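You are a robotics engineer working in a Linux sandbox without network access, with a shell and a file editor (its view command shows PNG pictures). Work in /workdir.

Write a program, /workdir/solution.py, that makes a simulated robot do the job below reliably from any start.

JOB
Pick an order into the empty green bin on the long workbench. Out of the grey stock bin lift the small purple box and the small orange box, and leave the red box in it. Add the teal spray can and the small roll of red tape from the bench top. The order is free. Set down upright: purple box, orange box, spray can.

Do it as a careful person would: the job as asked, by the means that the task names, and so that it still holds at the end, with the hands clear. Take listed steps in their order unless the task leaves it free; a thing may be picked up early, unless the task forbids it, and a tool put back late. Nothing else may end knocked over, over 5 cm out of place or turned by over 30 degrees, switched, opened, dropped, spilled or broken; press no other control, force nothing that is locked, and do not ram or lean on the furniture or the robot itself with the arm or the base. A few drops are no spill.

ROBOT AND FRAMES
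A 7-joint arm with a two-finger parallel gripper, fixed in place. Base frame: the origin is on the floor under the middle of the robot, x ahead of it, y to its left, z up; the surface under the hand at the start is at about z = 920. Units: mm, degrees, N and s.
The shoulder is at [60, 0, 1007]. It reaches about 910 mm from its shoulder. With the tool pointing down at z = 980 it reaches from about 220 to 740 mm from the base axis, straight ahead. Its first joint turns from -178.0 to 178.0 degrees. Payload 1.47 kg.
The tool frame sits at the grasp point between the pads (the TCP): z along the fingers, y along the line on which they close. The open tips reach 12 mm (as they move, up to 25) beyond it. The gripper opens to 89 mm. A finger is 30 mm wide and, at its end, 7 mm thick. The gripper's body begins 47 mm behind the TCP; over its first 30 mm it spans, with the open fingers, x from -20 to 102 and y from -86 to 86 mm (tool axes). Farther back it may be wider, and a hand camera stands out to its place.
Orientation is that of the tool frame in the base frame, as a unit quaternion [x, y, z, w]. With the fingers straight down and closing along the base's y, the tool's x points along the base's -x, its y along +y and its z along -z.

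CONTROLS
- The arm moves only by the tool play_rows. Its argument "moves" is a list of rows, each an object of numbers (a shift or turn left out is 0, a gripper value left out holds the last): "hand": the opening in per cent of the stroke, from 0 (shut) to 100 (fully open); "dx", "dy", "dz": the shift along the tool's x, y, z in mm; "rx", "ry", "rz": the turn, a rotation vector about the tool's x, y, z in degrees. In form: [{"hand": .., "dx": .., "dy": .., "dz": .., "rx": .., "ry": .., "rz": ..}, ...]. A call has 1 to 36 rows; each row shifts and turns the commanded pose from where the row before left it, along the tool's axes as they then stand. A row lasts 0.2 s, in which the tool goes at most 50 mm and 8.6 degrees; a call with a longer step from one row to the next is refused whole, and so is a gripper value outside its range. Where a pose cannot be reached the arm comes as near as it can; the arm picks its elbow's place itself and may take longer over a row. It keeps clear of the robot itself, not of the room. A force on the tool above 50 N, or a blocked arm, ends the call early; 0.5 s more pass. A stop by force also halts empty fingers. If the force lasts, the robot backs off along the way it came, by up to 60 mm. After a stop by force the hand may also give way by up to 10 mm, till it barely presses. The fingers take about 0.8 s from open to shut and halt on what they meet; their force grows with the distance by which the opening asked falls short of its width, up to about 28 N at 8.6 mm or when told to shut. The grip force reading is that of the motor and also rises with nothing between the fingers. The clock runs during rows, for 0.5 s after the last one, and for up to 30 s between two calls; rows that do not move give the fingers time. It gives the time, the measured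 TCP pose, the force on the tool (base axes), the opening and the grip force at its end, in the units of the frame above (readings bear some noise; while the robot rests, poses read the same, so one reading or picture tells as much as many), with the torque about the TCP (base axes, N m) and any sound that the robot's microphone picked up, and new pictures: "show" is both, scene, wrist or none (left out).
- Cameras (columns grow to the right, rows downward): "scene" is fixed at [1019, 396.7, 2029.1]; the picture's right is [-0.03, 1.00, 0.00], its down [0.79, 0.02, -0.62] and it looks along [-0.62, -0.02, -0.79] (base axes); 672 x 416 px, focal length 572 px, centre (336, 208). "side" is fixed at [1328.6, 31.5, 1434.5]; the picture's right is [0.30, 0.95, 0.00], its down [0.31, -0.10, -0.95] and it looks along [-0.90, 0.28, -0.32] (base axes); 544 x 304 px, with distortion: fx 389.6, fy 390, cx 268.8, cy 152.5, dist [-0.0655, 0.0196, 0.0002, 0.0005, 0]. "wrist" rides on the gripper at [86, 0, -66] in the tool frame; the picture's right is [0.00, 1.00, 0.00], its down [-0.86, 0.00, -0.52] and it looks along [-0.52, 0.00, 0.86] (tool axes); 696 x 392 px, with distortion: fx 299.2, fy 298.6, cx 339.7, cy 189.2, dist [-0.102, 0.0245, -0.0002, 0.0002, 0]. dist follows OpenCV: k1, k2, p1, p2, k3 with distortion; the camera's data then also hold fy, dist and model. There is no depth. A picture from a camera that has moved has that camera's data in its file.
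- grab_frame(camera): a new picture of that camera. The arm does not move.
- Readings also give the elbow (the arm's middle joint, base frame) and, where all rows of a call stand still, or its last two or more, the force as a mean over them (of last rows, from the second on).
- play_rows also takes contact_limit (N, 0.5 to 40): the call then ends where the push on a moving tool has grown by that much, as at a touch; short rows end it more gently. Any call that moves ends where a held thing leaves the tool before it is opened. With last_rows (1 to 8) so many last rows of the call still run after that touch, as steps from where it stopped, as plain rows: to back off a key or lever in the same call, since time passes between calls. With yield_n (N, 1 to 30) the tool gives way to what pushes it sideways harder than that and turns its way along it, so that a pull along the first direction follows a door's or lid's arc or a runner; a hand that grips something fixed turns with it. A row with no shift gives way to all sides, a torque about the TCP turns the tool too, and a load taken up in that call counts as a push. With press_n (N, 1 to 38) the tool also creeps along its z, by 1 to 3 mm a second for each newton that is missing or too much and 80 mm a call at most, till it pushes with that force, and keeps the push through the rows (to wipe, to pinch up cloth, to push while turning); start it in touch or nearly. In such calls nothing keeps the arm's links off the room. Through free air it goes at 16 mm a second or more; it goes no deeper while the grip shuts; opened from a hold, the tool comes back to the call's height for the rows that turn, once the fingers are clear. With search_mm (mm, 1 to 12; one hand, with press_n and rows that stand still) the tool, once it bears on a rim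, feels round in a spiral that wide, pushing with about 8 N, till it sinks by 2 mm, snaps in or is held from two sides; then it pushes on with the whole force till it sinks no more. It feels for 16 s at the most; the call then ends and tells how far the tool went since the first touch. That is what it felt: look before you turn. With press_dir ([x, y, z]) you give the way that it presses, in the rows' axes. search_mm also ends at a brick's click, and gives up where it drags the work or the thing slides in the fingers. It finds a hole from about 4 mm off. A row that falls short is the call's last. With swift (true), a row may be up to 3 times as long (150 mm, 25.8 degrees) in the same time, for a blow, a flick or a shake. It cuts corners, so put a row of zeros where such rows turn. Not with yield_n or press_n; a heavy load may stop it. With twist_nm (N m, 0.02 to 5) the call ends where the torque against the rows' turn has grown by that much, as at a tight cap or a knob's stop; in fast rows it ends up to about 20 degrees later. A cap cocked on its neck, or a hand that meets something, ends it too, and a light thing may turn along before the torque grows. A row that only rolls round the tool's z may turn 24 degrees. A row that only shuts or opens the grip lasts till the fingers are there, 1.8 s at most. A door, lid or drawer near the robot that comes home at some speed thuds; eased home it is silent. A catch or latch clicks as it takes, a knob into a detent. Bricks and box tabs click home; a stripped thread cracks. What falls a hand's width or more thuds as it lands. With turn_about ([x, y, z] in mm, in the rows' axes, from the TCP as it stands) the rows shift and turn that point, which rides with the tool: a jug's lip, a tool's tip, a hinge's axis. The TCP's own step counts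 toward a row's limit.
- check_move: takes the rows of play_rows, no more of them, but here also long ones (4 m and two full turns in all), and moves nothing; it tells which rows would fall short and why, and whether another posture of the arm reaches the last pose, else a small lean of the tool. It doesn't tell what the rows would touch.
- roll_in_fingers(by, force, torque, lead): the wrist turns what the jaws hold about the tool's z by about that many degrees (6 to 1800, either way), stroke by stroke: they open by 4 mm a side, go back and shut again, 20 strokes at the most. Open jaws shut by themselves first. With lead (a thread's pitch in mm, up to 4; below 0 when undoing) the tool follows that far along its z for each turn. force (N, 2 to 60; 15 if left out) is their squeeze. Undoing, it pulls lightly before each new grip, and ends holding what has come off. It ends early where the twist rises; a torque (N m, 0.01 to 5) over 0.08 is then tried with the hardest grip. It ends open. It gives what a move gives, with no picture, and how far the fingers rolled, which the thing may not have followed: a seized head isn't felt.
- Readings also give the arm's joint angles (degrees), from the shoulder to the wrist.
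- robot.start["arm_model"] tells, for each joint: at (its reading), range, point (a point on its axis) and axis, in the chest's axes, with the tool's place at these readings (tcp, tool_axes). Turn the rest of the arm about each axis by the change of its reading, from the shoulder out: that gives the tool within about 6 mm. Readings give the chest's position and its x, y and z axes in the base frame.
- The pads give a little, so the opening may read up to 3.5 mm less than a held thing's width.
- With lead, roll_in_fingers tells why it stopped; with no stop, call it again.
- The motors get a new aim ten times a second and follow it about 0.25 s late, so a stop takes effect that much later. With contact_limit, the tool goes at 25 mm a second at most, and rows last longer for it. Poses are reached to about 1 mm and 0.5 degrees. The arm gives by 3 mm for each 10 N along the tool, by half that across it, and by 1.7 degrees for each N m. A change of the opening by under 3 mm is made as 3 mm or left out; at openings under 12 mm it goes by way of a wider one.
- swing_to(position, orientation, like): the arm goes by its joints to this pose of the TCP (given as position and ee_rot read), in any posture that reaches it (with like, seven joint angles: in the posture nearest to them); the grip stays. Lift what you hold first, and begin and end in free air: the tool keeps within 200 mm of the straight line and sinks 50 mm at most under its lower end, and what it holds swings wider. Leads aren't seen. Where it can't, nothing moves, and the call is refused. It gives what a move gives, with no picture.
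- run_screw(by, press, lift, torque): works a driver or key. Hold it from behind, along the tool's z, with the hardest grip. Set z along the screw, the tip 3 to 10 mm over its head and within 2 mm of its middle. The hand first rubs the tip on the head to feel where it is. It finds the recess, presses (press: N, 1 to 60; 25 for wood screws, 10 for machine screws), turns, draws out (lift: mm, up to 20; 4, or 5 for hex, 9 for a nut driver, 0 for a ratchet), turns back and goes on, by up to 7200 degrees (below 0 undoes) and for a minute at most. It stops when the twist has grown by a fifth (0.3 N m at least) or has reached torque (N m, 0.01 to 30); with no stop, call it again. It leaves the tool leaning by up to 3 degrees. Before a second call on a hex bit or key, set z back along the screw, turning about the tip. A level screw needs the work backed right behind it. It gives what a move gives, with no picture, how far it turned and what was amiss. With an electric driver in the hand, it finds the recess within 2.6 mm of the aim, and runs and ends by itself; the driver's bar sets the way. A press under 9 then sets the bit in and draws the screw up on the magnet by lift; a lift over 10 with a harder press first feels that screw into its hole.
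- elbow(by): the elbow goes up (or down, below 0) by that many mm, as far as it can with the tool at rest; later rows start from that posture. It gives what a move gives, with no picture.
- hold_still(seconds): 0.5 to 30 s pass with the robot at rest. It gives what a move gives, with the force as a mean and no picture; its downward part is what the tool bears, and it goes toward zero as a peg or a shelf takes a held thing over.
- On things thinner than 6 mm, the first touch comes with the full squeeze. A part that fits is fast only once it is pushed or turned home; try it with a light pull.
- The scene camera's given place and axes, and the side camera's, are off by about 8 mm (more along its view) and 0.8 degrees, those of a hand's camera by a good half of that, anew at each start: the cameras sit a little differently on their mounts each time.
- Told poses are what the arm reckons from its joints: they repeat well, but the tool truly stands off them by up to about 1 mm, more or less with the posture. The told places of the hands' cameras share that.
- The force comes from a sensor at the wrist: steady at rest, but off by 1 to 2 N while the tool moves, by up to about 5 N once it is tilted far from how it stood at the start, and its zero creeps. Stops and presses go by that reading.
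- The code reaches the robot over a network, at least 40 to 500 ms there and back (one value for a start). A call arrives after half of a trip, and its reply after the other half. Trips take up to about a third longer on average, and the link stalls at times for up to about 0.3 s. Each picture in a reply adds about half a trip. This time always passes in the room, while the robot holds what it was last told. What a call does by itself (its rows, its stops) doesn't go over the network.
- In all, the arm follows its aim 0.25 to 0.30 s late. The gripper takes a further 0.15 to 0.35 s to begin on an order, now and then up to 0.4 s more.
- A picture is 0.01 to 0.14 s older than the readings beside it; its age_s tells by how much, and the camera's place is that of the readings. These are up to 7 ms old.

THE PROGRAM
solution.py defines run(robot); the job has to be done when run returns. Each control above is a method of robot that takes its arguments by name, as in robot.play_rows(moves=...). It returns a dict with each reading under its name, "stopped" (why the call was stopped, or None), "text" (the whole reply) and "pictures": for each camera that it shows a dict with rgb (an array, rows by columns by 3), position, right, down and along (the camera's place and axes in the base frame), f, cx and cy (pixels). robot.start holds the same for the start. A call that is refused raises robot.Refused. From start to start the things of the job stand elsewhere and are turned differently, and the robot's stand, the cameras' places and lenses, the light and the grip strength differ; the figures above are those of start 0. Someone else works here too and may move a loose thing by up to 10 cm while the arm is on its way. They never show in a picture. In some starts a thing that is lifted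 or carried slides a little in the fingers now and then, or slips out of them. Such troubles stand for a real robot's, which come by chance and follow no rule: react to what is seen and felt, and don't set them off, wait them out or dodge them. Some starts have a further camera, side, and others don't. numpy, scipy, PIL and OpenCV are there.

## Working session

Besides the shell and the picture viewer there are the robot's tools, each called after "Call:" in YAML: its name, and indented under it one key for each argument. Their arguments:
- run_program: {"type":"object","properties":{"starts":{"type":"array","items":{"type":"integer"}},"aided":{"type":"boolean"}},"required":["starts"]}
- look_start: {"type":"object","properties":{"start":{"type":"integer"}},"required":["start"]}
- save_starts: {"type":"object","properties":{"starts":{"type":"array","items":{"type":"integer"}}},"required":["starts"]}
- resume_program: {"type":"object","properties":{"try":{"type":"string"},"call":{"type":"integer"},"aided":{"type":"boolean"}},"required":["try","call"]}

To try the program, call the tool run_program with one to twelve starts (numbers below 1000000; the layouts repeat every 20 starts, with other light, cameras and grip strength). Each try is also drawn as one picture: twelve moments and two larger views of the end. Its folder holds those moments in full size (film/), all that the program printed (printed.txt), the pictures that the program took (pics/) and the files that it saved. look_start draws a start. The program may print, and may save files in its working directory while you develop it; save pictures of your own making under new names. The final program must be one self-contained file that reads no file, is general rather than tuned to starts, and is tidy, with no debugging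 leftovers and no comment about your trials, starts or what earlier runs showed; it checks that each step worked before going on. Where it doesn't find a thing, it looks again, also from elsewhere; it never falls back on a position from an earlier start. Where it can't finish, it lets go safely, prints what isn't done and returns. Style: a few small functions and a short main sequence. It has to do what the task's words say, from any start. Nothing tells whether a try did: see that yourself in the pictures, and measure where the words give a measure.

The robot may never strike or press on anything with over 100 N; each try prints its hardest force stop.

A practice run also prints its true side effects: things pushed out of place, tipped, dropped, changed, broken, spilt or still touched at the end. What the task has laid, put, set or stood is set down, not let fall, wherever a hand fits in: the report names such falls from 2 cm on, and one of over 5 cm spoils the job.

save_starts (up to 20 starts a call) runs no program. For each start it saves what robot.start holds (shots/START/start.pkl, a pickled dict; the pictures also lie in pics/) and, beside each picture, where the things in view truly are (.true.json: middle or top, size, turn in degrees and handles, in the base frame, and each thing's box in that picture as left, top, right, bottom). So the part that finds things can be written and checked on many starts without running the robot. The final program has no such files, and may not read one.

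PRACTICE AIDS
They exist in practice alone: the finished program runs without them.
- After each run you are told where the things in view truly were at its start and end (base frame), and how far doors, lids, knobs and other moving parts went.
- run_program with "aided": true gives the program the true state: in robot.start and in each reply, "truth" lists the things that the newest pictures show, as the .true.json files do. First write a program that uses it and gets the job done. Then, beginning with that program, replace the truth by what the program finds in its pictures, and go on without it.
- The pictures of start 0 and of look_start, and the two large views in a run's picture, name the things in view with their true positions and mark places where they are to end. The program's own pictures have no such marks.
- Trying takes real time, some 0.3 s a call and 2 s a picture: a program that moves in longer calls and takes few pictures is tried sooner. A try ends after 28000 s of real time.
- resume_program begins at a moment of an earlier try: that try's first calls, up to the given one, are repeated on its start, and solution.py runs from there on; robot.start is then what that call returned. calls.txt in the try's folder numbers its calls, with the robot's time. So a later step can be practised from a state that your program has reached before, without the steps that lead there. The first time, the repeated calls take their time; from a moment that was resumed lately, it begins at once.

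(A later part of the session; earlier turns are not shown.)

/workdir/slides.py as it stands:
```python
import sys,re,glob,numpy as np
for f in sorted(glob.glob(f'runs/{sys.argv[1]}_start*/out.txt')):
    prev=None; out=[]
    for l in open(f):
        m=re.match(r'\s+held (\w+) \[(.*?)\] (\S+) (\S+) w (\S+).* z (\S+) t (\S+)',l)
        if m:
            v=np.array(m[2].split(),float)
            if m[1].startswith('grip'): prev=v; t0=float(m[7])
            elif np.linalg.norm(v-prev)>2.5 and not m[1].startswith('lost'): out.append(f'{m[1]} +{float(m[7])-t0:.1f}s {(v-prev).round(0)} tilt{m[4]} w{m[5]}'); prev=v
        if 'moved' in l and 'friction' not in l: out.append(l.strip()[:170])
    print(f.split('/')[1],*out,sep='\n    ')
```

```bash
cd /workdir && cat solution.py
```

```text
import numpy as np, pickle, cv2
from scipy.spatial import cKDTree
from scipy.spatial.transform import Rotation

BENCH=920.; SHOULDER=np.array([60.,0,1007]); UP=np.array([0,0,1.])
def wrap(a): return (np.asarray(a)+180)%360-180
def bearing(p):
    p=np.asarray(p); return np.degrees(np.arctan2(p[...,1]-SHOULDER[1],p[...,0]-SHOULDER[0]))
def level(a):
    a=np.radians(a); return np.stack([np.cos(a),np.sin(a),0*a],-1)
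def axes(pose):
    pose=np.asarray(pose,float); h=level(pose[...,3]); t=np.radians(pose[...,4:5])
    x=h*np.cos(t)+UP*np.sin(t); z=h*np.sin(t)-UP*np.cos(t)
    return np.stack([x,np.cross(z,x),z],-1)
def grid(*a): return np.stack(np.meshgrid(*a,indexing='ij'),-1).reshape(-1,len(a)).astype(float)
def tip(w): return np.interp(w,[0,30,61,76,89],[24.5,24.5,20.5,17,12])
def hand_balls(w):
    h=w/2;t=tip(w); ky,kz=np.interp(w,[0,30,61,89],[45,58,71,80]),np.interp(w,[0,30,61,89],[-42,-47,-57,-70])
    f=[grid([-11.5,-4,4,11.5],[h+3.5],t-np.arange(3.5,42,7),[3.5]),grid([-3,3],[h+8],t-np.arange(14,42,7),[5]),grid([-7,7],[h+10],[t-45],[8]),
       np.linspace([0,h+14,t-50,8],[0,ky,kz,8],5),np.linspace([0,ky,kz,8],[0,45,-85,8],4),
       grid([-10,5,20],[20,41],[-58,-72],[12]),grid([-12,14],[10,32],[-90,-110,-130,-145],[21])]
    f=np.vstack(f)
    return np.vstack([f,f*[1,-1,1,1],grid([-48],[-8,8],[-86,-100,-116],[10]),grid([0],[0],[-165,-190,-215,-247],[42]),
       grid([86,97],[-5,5],[-71,-87],[11]),np.linspace([40,0,-118,8],[78,0,-94,8],4)])
def arm_balls(poses):
    p=poses[:,:3]; z=axes(poses)[...,2]; a=level(bearing(p))+.36*UP
    n=a-z*(a*z).sum(-1,keepdims=True); n/=np.linalg.norm(n,axis=-1,keepdims=True)
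    w=p-247*z-76*n; d=np.linalg.norm(w-SHOULDER,axis=-1,keepdims=True); u=(w-SHOULDER)/d
    v=UP-u*u[:,2:]; v/=np.linalg.norm(v,axis=-1,keepdims=True)
    c=np.clip((298**2+d**2-351**2)/(2*298*d),-1,1); e=SHOULDER+298*(c*u+np.sqrt(1-c*c)*v)
    return np.stack([w+38*n]+[w+(e-w)*s for s in np.linspace(0,1,7)],1),d[:,0]
def clearance(poses,balls,tree):
    pts=poses[:,None,:3]+np.einsum('nij,kj->nki',axes(poses),balls[:,:3])
    d=np.empty(pts.shape[:2])
    for r in np.unique(balls[:,3]):
        k=balls[:,3]==r; d[:,k]=np.minimum(tree.query(pts[:,k],distance_upper_bound=r+18)[0]-r,18)
    arm,_=arm_balls(poses)
    return np.minimum(d.min(1),np.minimum(tree.query(arm,distance_upper_bound=70)[0],70).min(1)-52)
def surface(kind,c,yaw):
    if kind=='bin':
        g=grid(np.linspace(-100,100,51),np.linspace(-150,150,76),np.linspace(-60,60,21)); g=g[(abs(g[:,0])>=96)|(abs(g[:,1])>=146)]
    elif kind=='box': g=grid(np.linspace(-45,45,19),np.linspace(-30,30,13),np.linspace(-42,42,15))
    else:
        r,h={'can':(33,100),'tape':(30,9.5),'paint':(52,61)}[kind]
        g=grid(np.arange(0,360,8),np.linspace(5,r,5),np.linspace(-h,h,int(h/3)+1)); g=level(g[:,0])*g[:,1:2]+UP*g[:,2:]
    return g@Rotation.from_euler('z',yaw,degrees=True).as_matrix().T+c
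LOG=[];TRUE={}
NAMES={'rivets box':'purple','wall anchors box':'orange','roofing nails box':'red','starting fluid spray can':'can','electrical tape roll':'tape','green parts bin':'green'}
class Arm:
    def __init__(s,robot): s.robot=robot; s.take(robot.start,'start')
    def take(s,r,tag=None):
        if 'position' in r:
            s.r=r; s.p=np.array(r['position'],float); s.R=Rotation.from_quat(r['ee_rot']).as_matrix()
            y=s.R[:,1]; h=np.degrees(np.arctan2(y[0],-y[1])); s.pose=np.r_[s.p,h,np.degrees(np.arctan2(s.R[:,2]@level(h),-s.R[2,2]))]
        for t in r.get('truth',[]):
            n=NAMES.get(t['name'],t['name']); c=np.array(t.get('centre',t.get('top')))
            if n=='parts bin':
                g=[x for x in r['truth'] if x['name']=='green parts bin']
                if g and np.hypot(*(np.array(g[0]['top'])-c)[:2])<30: continue
                if not g and np.hypot(*(TRUE['green'][0]-c)[:2])<120: continue
                n='grey'
            if 'friction' in n: continue
            if n=='green': c=c+[0,0,57]
            if n in TRUE and n!=getattr(s,'held',None) and np.linalg.norm(TRUE[n][0]-c)>3: print('   !! moved',n,TRUE[n],'->',c,t.get('yaw'),t.get('tilt'),'t',s.r['t'],'tcp',s.p)
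            if n==getattr(s,'held',None): print('      held',tag,(s.R.T@(c-s.p)).round(1),t['yaw'],t.get('tilt'),'w',s.r['gripper_width'],'F',s.r['force'],s.r['moment'],'z',s.p[2],'t',s.r['t'])
            TRUE[n]=(c,t.get('yaw',0),t.get('tilt',0))
        if r.get('stopped'): print('   STOP',tag,r['text'].replace('\n','|') if 'as much as was asked' not in r['stopped'] else 'touch',s.p,r['force'])
        ex=[l for l in r['text'].split('\n') if l.split(':')[0] not in ('t','position','ee_rot','force','mean force','moment','gripper_width','finger_force','joint angles','elbow',"joints allow a turn about the tool's z of",'chest position','chest axes','taken')]
        if ex and not r.get('stopped'): print('   TEXT',ex)
        for cam,pic in r.get('pictures',{}).items():
            d={k:v for k,v in pic.items() if k!='rgb'}; d['png']=cv2.imencode('.png',pic['rgb'])[1]
            LOG.append(dict(tag=tag,cam=cam,pic=d,true=dict(TRUE),p=s.p,R=s.R,w=s.r['gripper_width']))
    def path(s,goal,step,turn):
        a=s.pose.copy(); b=np.array(goal,float); a[3]=wrap(a[3]-bearing(a)); b[3]=wrap(b[3]-bearing(b))
        ang=np.hypot(abs(b[3]-a[3])+abs(wrap(bearing(a)-bearing(b))),b[4]-a[4])
        n=int(np.ceil(max(1,np.linalg.norm((b-a)[:3])/step,ang/turn)))
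        v=np.minimum(np.minimum(np.arange(1,n+3),np.arange(n+2,0,-1)),2.) if step>10 else np.ones(n)
        P=a+(b-a)*(np.cumsum(v)/v.sum())[:,None]; P[:,3]+=bearing(P)
        return P
    def rows(s,P):
        p,R=s.p,s.R; out=[]
        for q,Q in zip(P[:,:3],axes(P)):
            out.append(dict(zip(('dx','dy','dz','rx','ry','rz'),map(float,np.r_[R.T@(q-p),Rotation.from_matrix(R.T@Q).as_rotvec(degrees=True)])))); p,R=q,Q
        return out
    def go(s,goal,step=30,width=None,tag=None,show=None,**kw):
        rows=s.rows(s.path(goal,step,6))+[{'dx':0.}]
        if width is not None: rows[0]['hand']=float(min(100,width/.89))
        while rows:
            k=dict(kw)
            if show and len(rows)<=36 and tag in('look_tape','look_purple','look_orange','survey_green','survey_purple','end','pre_can'): k['show']='wrist'
            s.take(s.robot.play_rows(moves=rows[:36],**k),tag); rows=rows[36:]
            if s.r['stopped']: return False
        e=np.linalg.norm(s.p-goal[:3])
        if e>3: print('   short',tag,e,s.r['joint angles'])
        return True
    def grip(s,w,tag=None,show=None):
        s.take(s.robot.play_rows(moves=[{'hand':float(min(100,w/.89))},{'dx':0.},{'dx':0.}],**{}),tag)
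def world(skip):
    pts=[]
    for n,(c,yaw,tilt) in TRUE.items():
        k='bin' if n in('green','grey') else 'box' if n in('purple','orange','red') else 'can' if n.endswith('spray can') or n=='can' else 'tape' if n=='tape' else 'paint' if 'quart' in n else None
        if k and n!=skip: pts.append(surface(k,c,yaw))
    return cKDTree(np.vstack(pts))
def back(poses,d):
    P=np.array(poses,float); P[...,:3]-=axes(P)[...,2]*d; return P
def best(P,w,tree,cost,ap=(0,25,60),lift=0):
    _,d=arm_balls(P); d2=np.maximum(arm_balls(back(P,70))[1],arm_balls(P+[0,0,lift,0,0])[1]); rel=abs(wrap(P[:,3]-bearing(P)))
    ok=(d<642)&(d2<642)&(d>220)&(rel<150); P,cost=P[ok],(cost+rel/60+np.maximum(d-620,0)/10)[ok]
    if not len(P): return None
    o=np.argsort(cost); bs=(1e9,None,None)
    for k in np.array_split(o,len(o)//20+1):
        if cost[k[0]]>bs[0]: break
        c=np.min([clearance(back(P[k],a),hand_balls(w),tree) for a in ap],0); tot=cost[k]+np.maximum(12-c,0)**2/15; i=np.argmin(tot)
        if tot[i]<bs[0]: bs=(tot[i],P[k[i]],c[i])
    print('   best',bs[1].round(),'clear',bs[2].round(1)); return bs[1] if bs[2]>-4 else None
def view(c,dist,heading,lean=0):
    P=np.r_[0,0,0,heading,31+lean]; R=axes(P); P[:3]=c-R@(np.array([86,0,-66])+dist*np.array([-.52,0,.855])); return P
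def within(P):
    P=np.array(P,float)
    while arm_balls(P[None])[1][0]>635: P[:3]-=5*level(bearing(P))
    return P
def high(arm,goal,z,**kw):
    a=arm.pose.copy(); b=np.array(goal,float); a[2]=max(a[2],z); b[2]=max(b[2],z)
    ok=arm.go(within(a),tag='up',show=kw.get('show')) if a[2]-arm.pose[2]>5 else True
    return arm.go(within(b),**kw) and ok
def stereo(arm,P,tag):
    high(arm,P,1300,tag=tag+'0',show='wrist'); P=arm.pose.copy(); R=arm.R.copy()
    d=np.array([.855,0,.52])
    for i,o in enumerate(([0,35,0],d*-35,[0,-35,0],d*35)):
        arm.go(np.r_[P[:3]+R@o,P[3:]],tag=tag+str(i+1),show='wrist')
SLOTS={'tape':(22,0),'purple':(25,72),'orange':(0,-72),'can':(-52,5)}
def job(arm):
    for n in ('green','purple'):
        c=TRUE[n][0]; high(arm,view(np.r_[c[:2],BENCH],480,bearing(c)),1300,tag='survey_'+n,show='both')
    c=TRUE['can'][0]; r=np.hypot(*(c-SHOULDER)[:2])
    if 0: stereo(arm,within(view(np.r_[c[:2],1020],400,bearing(c),15 if r<750 else 30)),'stereo')
    for n in ('tape','purple','orange','can'):
      for attempt in range(3):
        arm.held=None
        c=TRUE[n][0]
        if n!='can': high(arm,view(c,1340-c[2],bearing(c)),1230,tag='look_'+n,show='both',width=89)
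        for again in range(3):
            c,yaw,tilt=TRUE[n]
            if tilt>20 and not(n=='tape' and tilt>160): print('lying',n); G=None; break
            if n=='tape': g=grid([0],[0],[15],np.arange(0,360,10),[0,10,20,-10]); w=76; cost=abs(g[:,4])/5; g[:,2]+=abs(g[:,4])*.2
            elif n=='can': g=grid([0],[0],[64,70,78],np.arange(0,360,10),np.arange(0,75,5)); w=89; cost=abs(g[:,4])/10+(g[:,2]-70)/8+100*((100-g[:,2])*np.cos(np.radians(g[:,4]))+33*np.sin(np.radians(g[:,4]))>43)
            else: g=grid([0],[0],42.5-np.array([5,10,15,20,25]),[yaw,yaw+180],np.arange(-20,41,5)); w=74; cost=abs(g[:,4])/10+g[:,2]/2
            g[:,:3]+=c; G=best(g,w,world(n),cost,lift=60 if n=='can' else 135)
            if G is None: break
            pre=back(G,{'tape':130,'can':75}.get(n,75))
            high(arm,pre,1200,width=w,tag='over_'+n,show='wrist'); arm.go(pre,tag='pre_'+n,show='both')
            if np.linalg.norm(TRUE[n][0]-c)<4: break
        if G is None: print('NO GRASP',n); break
        arm.go(back(G,35),tag='near_'+n,show='wrist')
        if np.linalg.norm(TRUE[n][0]-c)>4: arm.go(pre); continue
        arm.go(G,step=5,contact_limit=10,tag='down'); arm.held=n; arm.grip(0,'grip_'+n,'wrist')
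        print('   joints',arm.r['joint angles'],arm.r['finger_force'])
        if arm.r['gripper_width']<40: arm.held=None; arm.grip(w); arm.go(pre,show='both'); continue
        dz=G[2]-c[2]+{'tape':9.5,'can':100}.get(n,42.5)
        ok=arm.go(within(G+[0,0,25,0,0]),step=8,tag='lift_'+n,show='wrist')
        ok=ok and arm.go(within(G+[0,0,135,0,0]),tag='rim_'+n)
        ok=ok and arm.go(within(np.r_[G[:2],(1145 if n=='can' else 1130)+dz,G[3:]]),tag='up_'+n,show='both')
        for again in range(3):
            if not ok: break
            b,byaw,_=TRUE['green']; u,v=SLOTS[n]; p=b+level(byaw)*u+level(byaw+90)*v
            g=grid([p[0]],[p[1]],[923+dz],[byaw,byaw+180] if n in('purple','orange') else np.arange(0,360,10),[G[4]])
            D=best(g,arm.r['gripper_width']+8,world(n),np.zeros(len(g)),ap=(0,))
            if D is None: print('NO PLACE'); return
            ok=arm.go(within(np.r_[D[:2],(1145 if n=='can' else 1130)+dz,D[3:]]),tag='carry_'+n,show='both')
            ok=ok and arm.go(np.r_[D[:2],1060+dz,D[3:]],tag='above_'+n,show='wrist')
            if np.linalg.norm(TRUE['green'][0]-b)<4: break
        ok=ok and arm.go(D+[0,0,20,0,0],step=15,tag='low_'+n,show='wrist')
        if not ok:
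            arm.take(arm.robot.play_rows(moves=[{'dx':0.}]*4,show='both'),'lost_'+n); print('   LOST',n,TRUE[n]); arm.held=None; arm.grip(89); continue
        arm.go(D-[0,0,8,0,0],step=2,contact_limit=5,tag='touch_'+n,show='wrist'); print('   joints',arm.r['joint angles'],'dz',arm.p[2]-D[2])
        arm.grip(arm.r['gripper_width']+9,'open_'+n); arm.held=None; pass
        arm.go(np.r_[arm.p[:2],max(1130,arm.p[2]+70),arm.pose[3:]],step=20,tag='left_'+n,show='wrist'); print(n,'placed',TRUE[n])
        break
    c=TRUE['green'][0]; high(arm,view(np.r_[c[:2],BENCH],460,bearing(c)),1280,tag='end',show='both',width=89)
def run(robot):
    import io,contextlib
    buf=io.StringIO()
    try:
        with contextlib.redirect_stdout(buf): job(Arm(robot))
    finally: pickle.dump(LOG,open('log.pkl','wb')); open('out.txt','w').write(buf.getvalue())
```

```bash
cd /workdir && python3 slides.py 007; cat lib.py; cat sheet.py
```

```text
007_start10
    lift_purple +1.9s [-1.  0.  4.] tilt0 w60.0
    carry_purple +10.5s [-0.  0.  7.] tilt1 w60.0
    carry_can +9.7s [-2.  0.  5.] tilt0 w63.6
007_start11
    !! moved tape (array([105., 397., 929.]), 173.0, 0) -> [149. 372. 929.] 172.0 0 t 23.7 tcp [104.7 396.3 978.8]
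    carry_purple +12.1s [0. 1. 4.] tilt0 w60.0
    low_orange +16.4s [-1. -1.  4.] tilt1 w60.0
007_start12
007_start13
007_start14
    !! moved tape (array([ 84., 316., 929.]), -35.0, 0) -> [149. 363. 929.] -34.0 0 t 22.3 tcp [ 83.9 316.1 978.1]
    up_purple +5.9s [0. 0. 8.] tilt0 w60.1
007_start15
007_start16
    touch_purple +18.6s [0. 0. 4.] tilt0 w60.1
    carry_orange +10.2s [-0.  0.  3.] tilt0 w60.1
007_start17
007_start18
    carry_purple +10.1s [-1.  0.  7.] tilt0 w60.0
    above_purple +12.1s [ 0. -0.  4.] tilt0 w60.0
    above_orange +12.9s [-1. -0.  2.] tilt0 w60.0
    low_orange +15.9s [-1.  0.  5.] tilt1 w60.0
007_start20
    carry_purple +10.6s [ 1. -0.  6.] tilt0 w60.0
007_start21
    !! moved tape (array([414., 339., 932.]), 168.0, 0) -> [362. 401. 932.] 168.0 0 t 89.5 tcp [460.3 286.2 997.8]
    rim_can +3.9s [5. 0. 2.] tilt5 w63.6
    open_can +17.6s [7. 1. 5.] tilt0 w72.4
007_start23
    rim_purple +3.4s [ -5.  -5. 110.] tilt0 w9.8
    carry_purple +10.0s [-1. -0.  5.] tilt1 w60.1
    carry_orange +8.9s [-124. -100.  186.] tilt90 w22.6
    !! moved grey (array([113., 679., 980.]), -135.0, 0) -> [107. 686. 980.] -137.0 0 t 137.1 tcp [ 303.9  438.8 1210.8]
    !! moved red (array([148., 714., 965.]), -135.0, 0) -> [146. 717. 965.] -136.0 0 t 137.1 tcp [ 303.9  438.8 1210.8]
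    lift_can +2.6s [-7. -1. 25.] tilt1 w64.4
    !! moved purple (array([422., 292., 965.]), -135.0, 0) -> [414. 289. 965.] -130.0 0 t 160.2 tcp [ 400.2  488.  1223.9]
    !! moved green (array([390., 360., 980.]), -135.0, 0) -> [376. 354. 980.] -131.0 None t 160.2 tcp [ 400.2  488.  1223.9]
    rim_can +4.8s [ 8. -0.  1.] tilt6 w63.6
    !! moved tape (array([374., 345., 932.]), -4.0, 0) -> [362. 339. 932.] 1.0 0 t 160.2 tcp [ 400.2  488.  1223.9]
    !! moved purple (array([414., 289., 965.]), -130.0, 0) -> [408. 286. 965.] -127.0 0 t 162.4 tcp [ 338.7  401.9 1314.9]
    !! moved green (array([376., 354., 980.]), -131.0, 0) -> [367. 349. 980.] -127.0 None t 162.4 tcp [ 338.7  401.9 1314.9]
    !! moved tape (array([362., 339., 932.]), 1.0, 0) -> [353. 332. 932.] 4.0 0 t 162.4 tcp [ 338.7  401.9 1314.9]
    !! moved purple (array([408., 286., 965.]), -127.0, 0) -> [438. 338. 965.] -134.0 0 t 168.8 tcp [ 402.7  387.  1110.9]
    low_can +13.4s [ 28.   1. -11.] tilt30 w63.6
    !! moved tape (array([353., 332., 932.]), 4.0, 0) -> [390. 392. 932.] -3.0 0 t 168.8 tcp [ 402.7  387.  1110.9]
    open_can +17.2s [-33.  -2.   3.] tilt48 w72.5
import pickle,time,sys,glob
for f in ('p_head.py','p_vision.py'): exec(open('/workdir/'+f).read())
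np.set_printoptions(precision=1,suppress=True,linewidth=170)
N={'purple':'purple box','orange':'orange box','red':'red box','can':'spray can','tape':'tape','green':'green bin','grey':'grey bin'}
def load(run):
    L=pickle.load(open(f'/workdir/runs/{run}/log.pkl','rb'))
    for e in L: e['pic']['rgb']=cv2.imdecode(e['pic']['png'],1)
    return L
def truth(e,n):
    c,yaw,tilt=e['true'][n]; return Thing(N[n],np.array(c,float)+(0.5 if n in('purple','orange','red','tape') else 0)*UP,turn(UP*yaw))
def draw(im,view,t,col=(0,255,255)):
    P=edges(t.shape)[0]@t.axes.T+t.centre
    for u in view.pixels(P):
        if abs(u).max()<3000: cv2.circle(im,tuple(np.round(u*16).astype(int)),12,col,-1,cv2.LINE_AA,4)
import pickle,sys,cv2,numpy as np
def sheet(run,tags,cam='wrist',out='v/s.png',cols=2,sc=1):
    L=pickle.load(open(f'runs/{run}/log.pkl','rb')); ims=[]
    for e in L:
        if e['cam']==cam and any(str(e['tag']).startswith(t) for t in tags):
            im=cv2.imdecode(e['pic']['png'],1)[:,:,::-1].copy(); cv2.putText(im,str(e['tag']),(5,20),0,.6,(0,255,255),2); ims.append(cv2.resize(im,None,fx=sc,fy=sc,interpolation=cv2.INTER_AREA))
    while len(ims)%cols: ims.append(ims[0]*0)
    cv2.imwrite(out,np.vstack([np.hstack(ims[i:i+cols]) for i in range(0,len(ims),cols)]))
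if __name__=='__main__': sheet(sys.argv[1],sys.argv[2].split(','),*(sys.argv[3:4]),cols=int(sys.argv[4]) if len(sys.argv)>4 else 2,sc=float(sys.argv[5]) if len(sys.argv)>5 else 1)
```

```bash
cd /workdir && cat runs/007_start23/out.txt | cut -c1-260; echo; echo ======; cat runs/007_start21/out.txt | cut -c1-220
```

```text
   best [150. 424. 944. 120.   0.] clear 13.2
      held grip_tape [ 0.9  0.1 15. ] 56.0 0 w 60.1 F [-0.2, 0.2, 0.5] [-0.01, -0.02, 0.0] z 945.0 t 26.4
   joints [76.0, -5.5, 2.0, 126.8, -0.1, 58.5, -41.5] 21.2
      held lift_tape [ 0.6 -0.1 15.4] 57.0 0 w 60.1 F [0.0, 0.1, -0.3] [-0.01, 0.0, 0.0] z 968.4 t 28.1
      held rim_tape [ 0.8 -0.3 16. ] 56.0 0 w 60.1 F [-0.1, -0.1, -0.1] [0.02, -0.01, 0.0] z 1079.0 t 30.1
      held up_tape [ 0.  -0.4 15.8] 57.0 0 w 60.1 F [-0.1, 0.0, 0.0] [0.0, -0.02, -0.01] z 1154.8 t 31.9
   best [373. 345. 948.  60.   0.] clear 12.1
      held carry_tape [-0.3 -0.3 15.3] -4.0 0 w 60.1 F [-0.1, 0.3, 0.1] [-0.04, -0.02, 0.0] z 1154.3 t 35.4
      held above_tape [-0.3  0.1 16. ] -3.0 0 w 60.1 F [0.0, 0.1, 0.0] [-0.01, 0.0, 0.01] z 1085.0 t 37.2
      held low_tape [-0.  -0.2 15.3] -4.0 0 w 60.1 F [-0.3, 0.2, 0.2] [-0.03, -0.04, 0.0] z 967.3 t 40.2
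      held touch_tape [ 0.1  0.6 15.1] -4.0 0 w 60.1 F [-0.2, 0.2, 0.9] [-0.06, -0.02, 0.0] z 948.1 t 43.1
   STOP touch_tape touch [373.5 345.1 948.1] [-0.2, 0.2, 0.9]
   joints [58.8, 0.3, -11.2, 119.9, 0.5, 59.6, -12.6] dz 0.6000000000000227
      held open_tape [ 0.1  0.6 16.1] -4.0 0 w 68.6 F [-0.2, 0.2, 0.7] [-0.02, -0.03, 0.0] z 948.1 t 44.7
tape placed (array([374., 345., 932.]), -4.0, 0)
   best [134. 601. 998.  45.   5.] clear 5.9
      held grip_purple [-3.7 -0.4 32.5] -135.0 0 w 60.1 F [0.1, 0.3, 0.3] [-0.05, 0.0, 0.01] z 997.7 t 64.7
   joints [78.0, 22.9, 7.8, 83.1, -6.8, 70.2, 41.8] 20.7
      held lift_purple [-3.5 -0.6 32.2] -135.0 0 w 60.1 F [-0.1, 0.1, -3.7] [-0.02, -0.01, 0.0] z 1022.4 t 66.3
      held rim_purple [ -8.4  -5.3 142.7] -134.0 0 w 9.8 F [-0.1, 0.1, 0.2] [-0.01, -0.02, -0.01] z 1107.9 t 68.1
   STOP rim_purple t: 68.1|position: [134.3, 601.1, 1107.9]|ee_rot: [0.922, 0.385, 0.038, -0.015]|force: [-0.1, 0.1, 0.2]|moment: [-0.01, -0.02, -0.01]|gripper_width: 9.8|finger_force: 0.0|joint angles: [78.9, 27.0, 8.6, 58.6, -7.0, 91.2, 40.7]|elbow: [87.1, 1
      held lost_purple [ -8.5  -5.7 142.6] -134.0 0 w 0.0 F [0.0, 0.0, 0.3] [0.0, -0.01, 0.0] z 1107.8 t 69.5
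   LOST purple (array([133., 607., 965.]), -134.0, 0)
   best [133. 607. 988.  46.   5.] clear 3.8
      held grip_purple [-2.7 -0.  21.4] -134.0 0 w 60.1 F [-0.2, 0.0, 0.4] [-0.01, -0.03, 0.0] z 986.6 t 88.6
   joints [76.8, 24.7, 9.5, 82.2, -7.5, 69.7, 41.4] 20.5
      held lift_purple [-2.5 -0.7 21.1] -134.0 0 w 60.1 F [-0.2, 0.2, -3.6] [-0.03, -0.04, -0.01] z 1012.2 t 90.3
      held rim_purple [-3.4 -0.2 21.2] -134.0 0 w 60.1 F [-0.2, 0.1, -3.9] [0.0, -0.04, -0.01] z 1123.4 t 92.3
      held up_purple [-3.1  0.5 21.1] -134.0 0 w 60.1 F [-0.1, 0.0, -3.7] [0.01, -0.02, 0.0] z 1194.3 t 94.3
   best [422. 292. 988.  45.   5.] clear -0.7
      held carry_purple [-3.4 -0.4 26.6] -135.0 1 w 60.1 F [-0.2, 0.0, -3.6] [0.01, -0.02, 0.0] z 1197.8 t 98.6
      held above_purple [-3.3 -0.1 26.3] -135.0 1 w 60.1 F [0.0, 0.2, -3.8] [-0.02, -0.01, 0.01] z 1124.5 t 100.4
      held low_purple [-3.1  0.2 26.2] -135.0 1 w 60.1 F [-0.1, 0.0, -3.6] [0.01, -0.02, 0.0] z 1008.4 t 103.3
      held touch_purple [-3.   0.1 25.6] -135.0 0 w 60.1 F [-0.2, 0.1, -2.1] [-0.08, 0.03, -0.01] z 991.8 t 106.2
   STOP touch_purple touch [422.6 292.7 991.8] [-0.2, 0.1, -2.1]
   joints [45.8, -5.0, -6.9, 119.5, -0.1, 61.0, -5.8] dz 3.7999999999999545
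      held open_purple [-3.  -0.  26.7] -135.0 0 w 69.4 F [0.0, 0.1, 0.4] [-0.01, -0.01, 0.0] z 991.9 t 107.8
purple placed (array([422., 292., 965.]), -135.0, 0)
   best [  35.  700. 1002.   45.   30.] clear 4.5
      held grip_orange [-18.8   0.2  32.7] -135.0 0 w 60.1 F [0.1, -0.2, 0.7] [-0.01, 0.04, 0.01] z 1002.7 t 128.2
   joints [92.9, 32.6, 8.4, 74.2, -33.6, 59.3, 68.3] 20.8
      held lift_orange [-18.4  -0.2  32.7] -135.0 0 w 60.1 F [0.2, -0.1, -3.8] [0.0, 0.04, 0.01] z 1027.5 t 129.8
      held rim_orange [-18.1   0.2  32.3] -135.0 0 w 60.1 F [0.0, -0.1, -3.5] [-0.02, 0.03, 0.01] z 1137.0 t 131.9
      held up_orange [-18.3  -0.4  32.6] -134.0 0 w 60.1 F [-0.1, 0.1, -3.6] [-0.04, 0.0, -0.01] z 1210.4 t 133.7
   best [ 338.  412. 1003.   45.   30.] clear 3.4
      held carry_orange [-143.1 -100.3  218.3] -138.0 90 w 22.6 F [-0.4, -0.4, -0.1] [0.04, -0.05, 0.0] z 1210.8 t 137.1
   !! moved grey (array([113., 679., 980.]), -135.0, 0) -> [107. 686. 980.] -137.0 0 t 137.1 tcp [ 303.9  438.8 1210.8]
   !! moved red (array([148., 714., 965.]), -135.0, 0) -> [146. 717. 965.] -136.0 0 t 137.1 tcp [ 303.9  438.8 1210.8]
   STOP carry_orange t: 137.1|position: [303.9, 438.8, 1210.8]|ee_rot: [0.889, 0.375, 0.241, -0.101]|force: [-0.4, -0.4, -0.1]|moment: [0.04, -0.05, 0.0]|gripper_width: 22.6|finger_force: 2.0|joint angles: [74.5, -15.0, -7.9, 103.6, -13.8, 63.2, 23.7]|elbow: [
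      held lost_orange [-143.4 -100.4  218. ] -138.0 90 w 0.0 F [0.1, -0.2, 0.2] [0.03, 0.01, 0.02] z 1210.8 t 138.5
   LOST orange (array([223., 499., 950.]), -138.0, 90)
lying orange
NO GRASP orange
   best [ 431.  533. 1090.   60.   15.] clear 18.0
      held grip_can [-17.3   0.1  68.2] -129.0 0 w 65.1 F [-0.2, -0.1, 0.6] [-0.01, -0.02, -0.01] z 1090.4 t 155.4
   joints [68.2, 24.6, -19.2, 70.0, 10.7, 72.0, -10.7] 21.0
      held lift_can [-24.1  -0.9  93. ] -137.0 1 w 64.4 F [0.3, 0.4, 0.4] [-0.03, 0.01, 0.0] z 1116.1 t 158.0
   !! moved purple (array([422., 292., 965.]), -135.0, 0) -> [414. 289. 965.] -130.0 0 t 160.2 tcp [ 400.2  488.  1223.9]
   !! moved green (array([390., 360., 980.]), -135.0, 0) -> [376. 354. 980.] -131.0 None t 160.2 tcp [ 400.2  488.  1223.9]
      held rim_can [-15.9  -1.1  93.9] -135.0 6 w 63.6 F [0.4, 0.6, -2.7] [0.01, -0.08, -0.01] z 1223.9 t 160.2
   !! moved tape (array([374., 345., 932.]), -4.0, 0) -> [362. 339. 932.] 1.0 0 t 160.2 tcp [ 400.2  488.  1223.9]
   !! moved purple (array([414., 289., 965.]), -130.0, 0) -> [408. 286. 965.] -127.0 0 t 162.4 tcp [ 338.7  401.9 1314.9]
   !! moved green (array([376., 354., 980.]), -131.0, 0) -> [367. 349. 980.] -127.0 None t 162.4 tcp [ 338.7  401.9 1314.9]
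      held up_can [-15.5  -1.8  94.1] -135.0 6 w 63.6 F [0.0, 0.0, -3.0] [-0.04, 0.02, -0.01] z 1314.9 t 162.4
   !! moved tape (array([362., 339., 932.]), 1.0, 0) -> [353. 332. 932.] 4.0 0 t 162.4 tcp [ 338.7  401.9 1314.9]
   best [ 402.  388. 1093.   50.   15.] clear 18.0
      held carry_can [-16.1  -1.3  94.5] -145.0 6 w 63.6 F [0.0, 0.1, -2.8] [-0.05, 0.02, -0.01] z 1314.4 t 164.1
      held above_can [-15.3  -1.3  95. ] -145.0 6 w 63.6 F [-0.7, -0.5, 0.9] [-0.02, -0.09, -0.02] z 1231.7 t 165.9
   !! moved purple (array([408., 286., 965.]), -127.0, 0) -> [438. 338. 965.] -134.0 0 t 168.8 tcp [ 402.7  387.  1110.9]
      held low_can [11.6 -0.4 82.6] -147.0 30 w 63.6 F [-0.1, -0.1, -2.7] [-0.09, 0.06, 0.0] z 1110.9 t 168.8
   !! moved tape (array([353., 332., 932.]), 4.0, 0) -> [390. 392. 932.] -3.0 0 t 168.8 tcp [ 402.7  387.  1110.9]
      held touch_can [11.4  0.3 83.1] -147.0 30 w 63.6 F [-0.1, 0.2, -1.5] [0.0, -0.03, 0.0] z 1102.4 t 170.9
   STOP touch_can touch [ 402.   386.4 1102.4] [-0.1, 0.2, -1.5]
   joints [64.0, -4.8, -14.9, 104.4, -1.0, 65.3, -0.7] dz 9.400000000000091
      held open_can [-21.4  -2.3  85.8] -154.0 48 w 72.5 F [-0.1, 0.0, 0.5] [-0.02, -0.02, 0.0] z 1102.4 t 172.6
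can placed (array([ 401.,  389., 1014.]), -154.0, 48)

======
   best [ 49. 431. 944. 190.   0.] clear 16.6
      held grip_tape [-0.3 -0.4 14.1] -33.0 0 w 58.3 F [-0.2, 0.0, -0.1] [0.01, -0.02, 0.0] z 944.1 t 27.6
   joints [77.3, -5.9, 13.7, 127.2, 1.8, 58.6, -99.9] 20.6
      held lift_tape [-0.3 -0.4 14.4] -33.0 0 w 58.3 F [-0.3, 0.1, -0.3] [-0.01, -0.04, 0.0] z 968.4 t 29.2
      held rim_tape [ 0.4  0.3 15. ] -33.0 0 w 58.3 F [-0.4, 0.3, -0.5] [-0.03, -0.06, 0.0] z 1079.0 t 31.4
      held up_tape [ 0.4  0.7 14.8] -32.0 0 w 58.3 F [-0.2, 0.0, -0.3] [0.0, -0.03, 0.0] z 1154.8 t 33.2
   best [412. 340. 948.  30.   0.] clear 11.7
      held carry_tape [ 0.6  0.4 14.6] 167.0 0 w 58.3 F [-0.3, 0.0, -0.1] [0.0, -0.04, 0.0] z 1154.6 t 39.9
      held above_tape [ 0.8 -0.2 15. ] 167.0 0 w 58.3 F [-0.1, 0.0, -0.2] [0.01, -0.01, 0.0] z 1084.0 t 41.8
      held low_tape [ 0.5  1.  14.8] 167.0 0 w 58.3 F [0.0, -0.1, -0.4] [0.02, -0.01, 0.0] z 967.8 t 44.6
      held touch_tape [ 0.7  1.1 14. ] 168.0 0 w 58.3 F [-0.2, -0.4, 0.7] [0.05, -0.02, 0.0] z 947.0 t 48.1
   STOP touch_tape touch [412.8 339.6 947. ] [-0.2, -0.4, 0.7]
   joints [47.1, 4.9, -3.3, 114.5, 0.3, 60.6, 13.3] dz -0.5
      held open_tape [ 0.6  1.1 15. ] 168.0 0 w 67.6 F [-0.1, -0.1, 0.1] [0.02, -0.01, 0.0] z 947.0 t 49.8
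tape placed (array([414., 339., 932.]), 168.0, 0)
   best [170. 495. 998.  45.   0.] clear 5.3
      held grip_purple [-0.2  0.4 32.9] -135.0 0 w 60.0 F [0.1, -0.3, 2.6] [0.02, 0.04, 0.0] z 997.9 t 69.9
   joints [59.1, 6.4, 19.3, 104.6, -2.2, 69.2, 33.9] 20.8
      held lift_purple [-0.6  0.3 32.1] -135.0 0 w 60.0 F [-0.4, 0.0, -4.1] [0.01, -0.06, 0.0] z 1022.1 t 71.6
      held rim_purple [-1.   0.7 31.6] -135.0 0 w 60.0 F [-0.2, 0.1, -4.0] [0.0, -0.03, 0.0] z 1131.6 t 73.7
      held up_purple [-0.7  0.3 32.5] -135.0 0 w 60.0 F [-0.4, -0.1, -4.2] [0.04, -0.06, 0.0] z 1205.5 t 75.5
   best [460. 286. 998.  44.   0.] clear 5.1
      held carry_purple [-0.4  0.3 32.7] -136.0 0 w 60.0 F [-0.4, 0.0, -4.1] [0.03, -0.06, 0.0] z 1204.7 t 79.6
      held above_purple [-1.   1.1 32.1] -136.0 0 w 60.0 F [0.1, 0.1, -4.0] [-0.01, 0.02, 0.0] z 1134.1 t 81.4
      held low_purple [-0.6  0.2 31.9] -136.0 0 w 60.0 F [-0.1, 0.4, -3.8] [-0.04, -0.04, 0.01] z 1018.9 t 84.3
      held touch_purple [-1.   0.6 32.8] -136.0 0 w 60.0 F [-0.2, -0.1, -2.3] [0.04, -0.03, 0.0] z 997.8 t 87.8
   STOP touch_purple touch [460.3 286.1 997.8] [-0.2, -0.1, -2.3]
   joints [30.9, 3.1, 4.7, 108.2, -0.2, 68.6, -8.3] dz -0.20000000000004547
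      held open_purple [-0.9  0.5 32.8] -136.0 0 w 68.8 F [-0.4, 0.1, 0.2] [-0.01, -0.04, 0.0] z 997.8 t 89.5
   !! moved tape (array([414., 339., 932.]), 168.0, 0) -> [362. 401. 932.] 168.0 0 t 89.5 tcp [460.3 286.2 997.8]
purple placed (array([460., 285., 965.]), -136.0, 0)
   best [ 71. 594. 998.  45.   0.] clear 6.6
      held grip_orange [-0.6  0.6 32.3] -135.0 0 w 60.0 F [-0.3, -0.1, 2.7] [0.0, -0.04, -0.01] z 997.3 t 110.3
   joints [63.4, 28.1, 34.8, 79.2, -15.9, 78.0, 53.4] 21.0
      held lift_orange [-0.7  0.4 32. ] -135.0 0 w 60.0 F [-0.4, 0.2, -3.9] [0.0, -0.04, 0.0] z 1022.0 t 111.9
      held rim_orange [-0.7  0.9 31.8] -135.0 1 w 60.0 F [-0.2, -0.2, -3.9] [0.04, -0.02, -0.01] z 1132.8 t 114.0
      held up_orange [-0.9  0.2 31.8] -135.0 1 w 60.0 F [0.1, 0.1, -3.9] [0.0, 0.02, -0.01] z 1204.8 t 116.4
   best [378. 407. 998.  44.   0.] clear 5.0
      held carry_orange [-0.6  0.9 31.3] -136.0 0 w 60.0 F [-0.6, 0.3, -4.1] [-0.01, -0.07, -0.01] z 1205.3 t 120.4
      held above_orange [-0.7  1.1 32. ] -136.0 0 w 60.0 F [0.1, 0.0, -3.6] [0.01, 0.02, 0.0] z 1135.0 t 122.2
      held low_orange [-0.6  0.5 31.8] -136.0 1 w 60.0 F [-0.6, 0.2, -3.9] [-0.02, -0.08, 0.0] z 1017.8 t 125.1
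      held touch_orange [-0.7  0.3 31.5] -136.0 0 w 60.0 F [-0.2, 0.2, -2.0] [-0.01, 0.01, 0.0] z 1016.5 t 126.5
   STOP touch_orange touch [ 378.3  406.8 1016.5] [-0.2, 0.2, -2.0]
   joints [31.4, 8.1, 22.2, 99.6, -3.3, 72.9, 10.6] dz 18.5
      held open_orange [-0.7  0.3 32.5] -136.0 0 w 68.8 F [-0.2, 0.0, 0.5] [0.01, -0.01, 0.0] z 1016.5 t 128.2
orange placed (array([378., 406., 984.]), -136.0, 0)
   best [ 590.  424. 1090.   40.   20.] clear 18.0
      held grip_can [-24.2   1.   66.2] 25.0 0 w 63.6 F [0.7, 0.5, 0.6] [-0.16, -0.04, -0.01] z 1090.5 t 142.9
   joints [25.8, 26.9, 18.4, 68.6, -9.5, 65.8, 3.2] 20.6
      held lift_can [-24.    0.8  66.3] 25.0 0 w 63.6 F [0.3, 0.6, -3.2] [-0.09, 0.05, -0.02] z 1114.5 t 144.5
      held rim_can [-19.6   1.   67.8] 25.0 5 w 63.6 F [0.3, 0.6, -3.2] [-0.09, 0.06, -0.02] z 1225.4 t 146.8
      held up_can [-19.3   0.5  67.7] 25.0 5 w 63.6 F [0.2, 0.8, -3.4] [-0.12, 0.06, -0.03] z 1314.2 t 149.1
   best [ 469.  388. 1093.   40.   20.] clear 18.0
      held carry_can [-18.9   1.2  67.6] 25.0 5 w 63.6 F [0.4, 0.3, -3.3] [-0.05, 0.07, 0.0] z 1315.0 t 150.7
      held above_can [-19.4   0.5  67.2] 25.0 5 w 63.6 F [0.3, 0.6, -3.1] [-0.1, 0.07, -0.02] z 1229.8 t 152.8
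      held low_can [-19.1   0.9  67.9] 25.0 5 w 63.6 F [0.4, 0.6, -2.7] [-0.11, 0.11, -0.01] z 1113.4 t 155.6
      held touch_can [-20.4   0.3  67.5] 25.0 5 w 63.6 F [0.4, 0.9, -1.5] [-0.09, 0.05, -0.02] z 1095.4 t 158.8
   STOP touch_can touch [ 469.5  387.5 1095.4] [0.4, 0.9, -1.5]
   joints [24.7, 0.7, 19.3, 101.9, -1.9, 57.3, 4.7] dz 2.400000000000091
      held open_can [-12.3   1.9  72.5] 25.0 0 w 72.4 F [0.4, 1.0, 0.5] [-0.15, 0.08, -0.03] z 1095.3 t 160.5
can placed (array([ 480.,  395., 1023.]), 25.0, 0)
```

```bash
cd /workdir && ls runs runs/007_start23 runs/007_start23/film; cat runs/007_start23/printed.txt | tail -30; head -30 runs/007_start11/out.txt | cut -c1-220
```

```text
runs:
002_start16
003_start0
003_start1
003_start3
004_start0
004_start1
004_start3
004_start4
004_start5
004_start7
004_start8
004_start9
007_start10
007_start11
007_start12
007_start13
007_start14
007_start15
007_start16
007_start17
007_start18
007_start20
007_start21
007_start23

runs/007_start23:
calls.txt
film
film.png
log.pkl
out.txt
pics
printed.txt
solution.py

runs/007_start23/film:
00_0s.png
01_20s.png
02_32s.png
03_50s.png
04_62s.png
05_77s.png
06_89s.png
07_106s.png
08_120s.png
09_139s.png
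10_155s.png
11_179s.png
   best [105. 397. 944.  50.   0.] clear 18.0
   !! moved tape (array([105., 397., 929.]), 173.0, 0) -> [149. 372. 929.] 172.0 0 t 23.7 tcp [104.7 396.3 978.8]
   best [149. 372. 944.  80.   0.] clear 18.0
      held grip_tape [ 0.  -0.6 13.8] 172.0 0 w 60.0 F [-0.2, 0.2, -0.1] [-0.02, -0.02, 0.0] z 943.8 t 43.5
   joints [42.4, -17.9, 31.9, 136.4, 11.1, 59.5, -12.6] 27.1
      held lift_tape [ 0.4 -0.6 14.9] 172.0 0 w 60.0 F [-0.1, 0.1, -0.5] [-0.02, -0.02, -0.01] z 968.9 t 45.2
      held rim_tape [ 0.5  0.3 14.2] 172.0 1 w 60.0 F [0.0, 0.1, -0.6] [-0.01, -0.01, -0.01] z 1079.2 t 47.4
      held up_tape [ 0.8 -0.  13.9] 172.0 0 w 60.0 F [-0.2, 0.0, -0.3] [0.0, -0.02, -0.01] z 1153.9 t 49.3
   best [390. 143. 948.  20.   0.] clear 15.8
      held carry_tape [ 0.8  0.2 14.6] 118.0 0 w 59.7 F [0.1, 0.0, -0.5] [0.0, 0.01, -0.01] z 1155.6 t 53.1
      held above_tape [ 0.5  0.2 14.5] 118.0 0 w 59.7 F [0.0, 0.1, -0.2] [-0.02, 0.01, 0.0] z 1083.5 t 55.1
      held low_tape [ 1.  -0.5 14.8] 118.0 0 w 59.7 F [0.0, 0.0, -0.3] [0.0, -0.01, 0.0] z 967.8 t 58.0
      held touch_tape [ 0.6  0.2 14. ] 118.0 0 w 59.7 F [-0.3, -0.2, 0.4] [0.02, -0.01, 0.0] z 947.0 t 61.6
   STOP touch_tape touch [390.4 143.  947. ] [-0.3, -0.2, 0.4]
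   joints [17.7, -20.0, 5.3, 140.3, 2.1, 59.6, 1.7] dz -0.5
      held open_tape [ 0.9 -0.6 15. ] 118.0 0 w 68.4 F [0.0, 0.1, -0.2] [-0.02, 0.0, -0.01] z 947.0 t 63.4
tape placed (array([391., 144., 932.]), 118.0, 0)
   best [ 99. 566. 998.  45.   0.] clear 6.6
      held grip_purple [ 0.6 -0.2 32.5] -135.0 0 w 60.0 F [-0.1, 0.0, -0.1] [0.0, -0.02, -0.02] z 997.5 t 85.6
   joints [50.3, 24.1, 45.0, 87.6, -17.3, 75.9, 52.6] 28.0
      held lift_purple [ 0.8 -0.8 32.6] -135.0 1 w 60.0 F [0.4, 0.1, -4.1] [-0.02, 0.05, -0.01] z 1022.6 t 87.4
      held rim_purple [-0.2 -0.5 31.9] -135.0 1 w 60.0 F [0.1, 0.1, -3.9] [0.0, 0.02, -0.01] z 1132.9 t 89.5
      held up_purple [ 0.4 -0.5 31.4] -135.0 0 w 60.0 F [0.1, 0.1, -4.0] [0.0, 0.01, -0.01] z 1204.4 t 91.5
   best [437.  88. 998.  43.   0.] clear 5.1
      held carry_purple [ 0.7  0.4 36.5] -137.0 0 w 60.0 F [0.1, -0.1, -4.1] [0.01, 0.02, -0.01] z 1203.5 t 97.7
      held above_purple [ 1.2 -0.2 35.5] -137.0 0 w 60.0 F [0.1, -0.1, -4.0] [0.01, 0.03, -0.01] z 1134.5 t 99.7
      held low_purple [ 0.6 -0.1 36.1] -137.0 0 w 60.0 F [0.3, -0.1, -4.0] [0.02, 0.05, -0.02] z 1018.1 t 102.6
      held touch_purple [ 0.3  0.2 35.7] -137.0 0 w 60.0 F [0.2, 0.0, -2.1] [-0.09, 0.0, 0.0] z 1001.7 t 105.7
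   STOP touch_purple touch [ 437.7   87.9 1001.7] [0.2, 0.0, -2.1]
   joints [11.3, -16.8, 1.5, 128.4, 0.6, 68.6, -30.8] dz 3.7000000000000455
```

```bash
cd /workdir
python3 sheet.py 004_start3 look_purple,near_purple,up_purple,pre_can,up_can,near_tape,up_tape,end wrist 2 1
```

```text
(no output)
```

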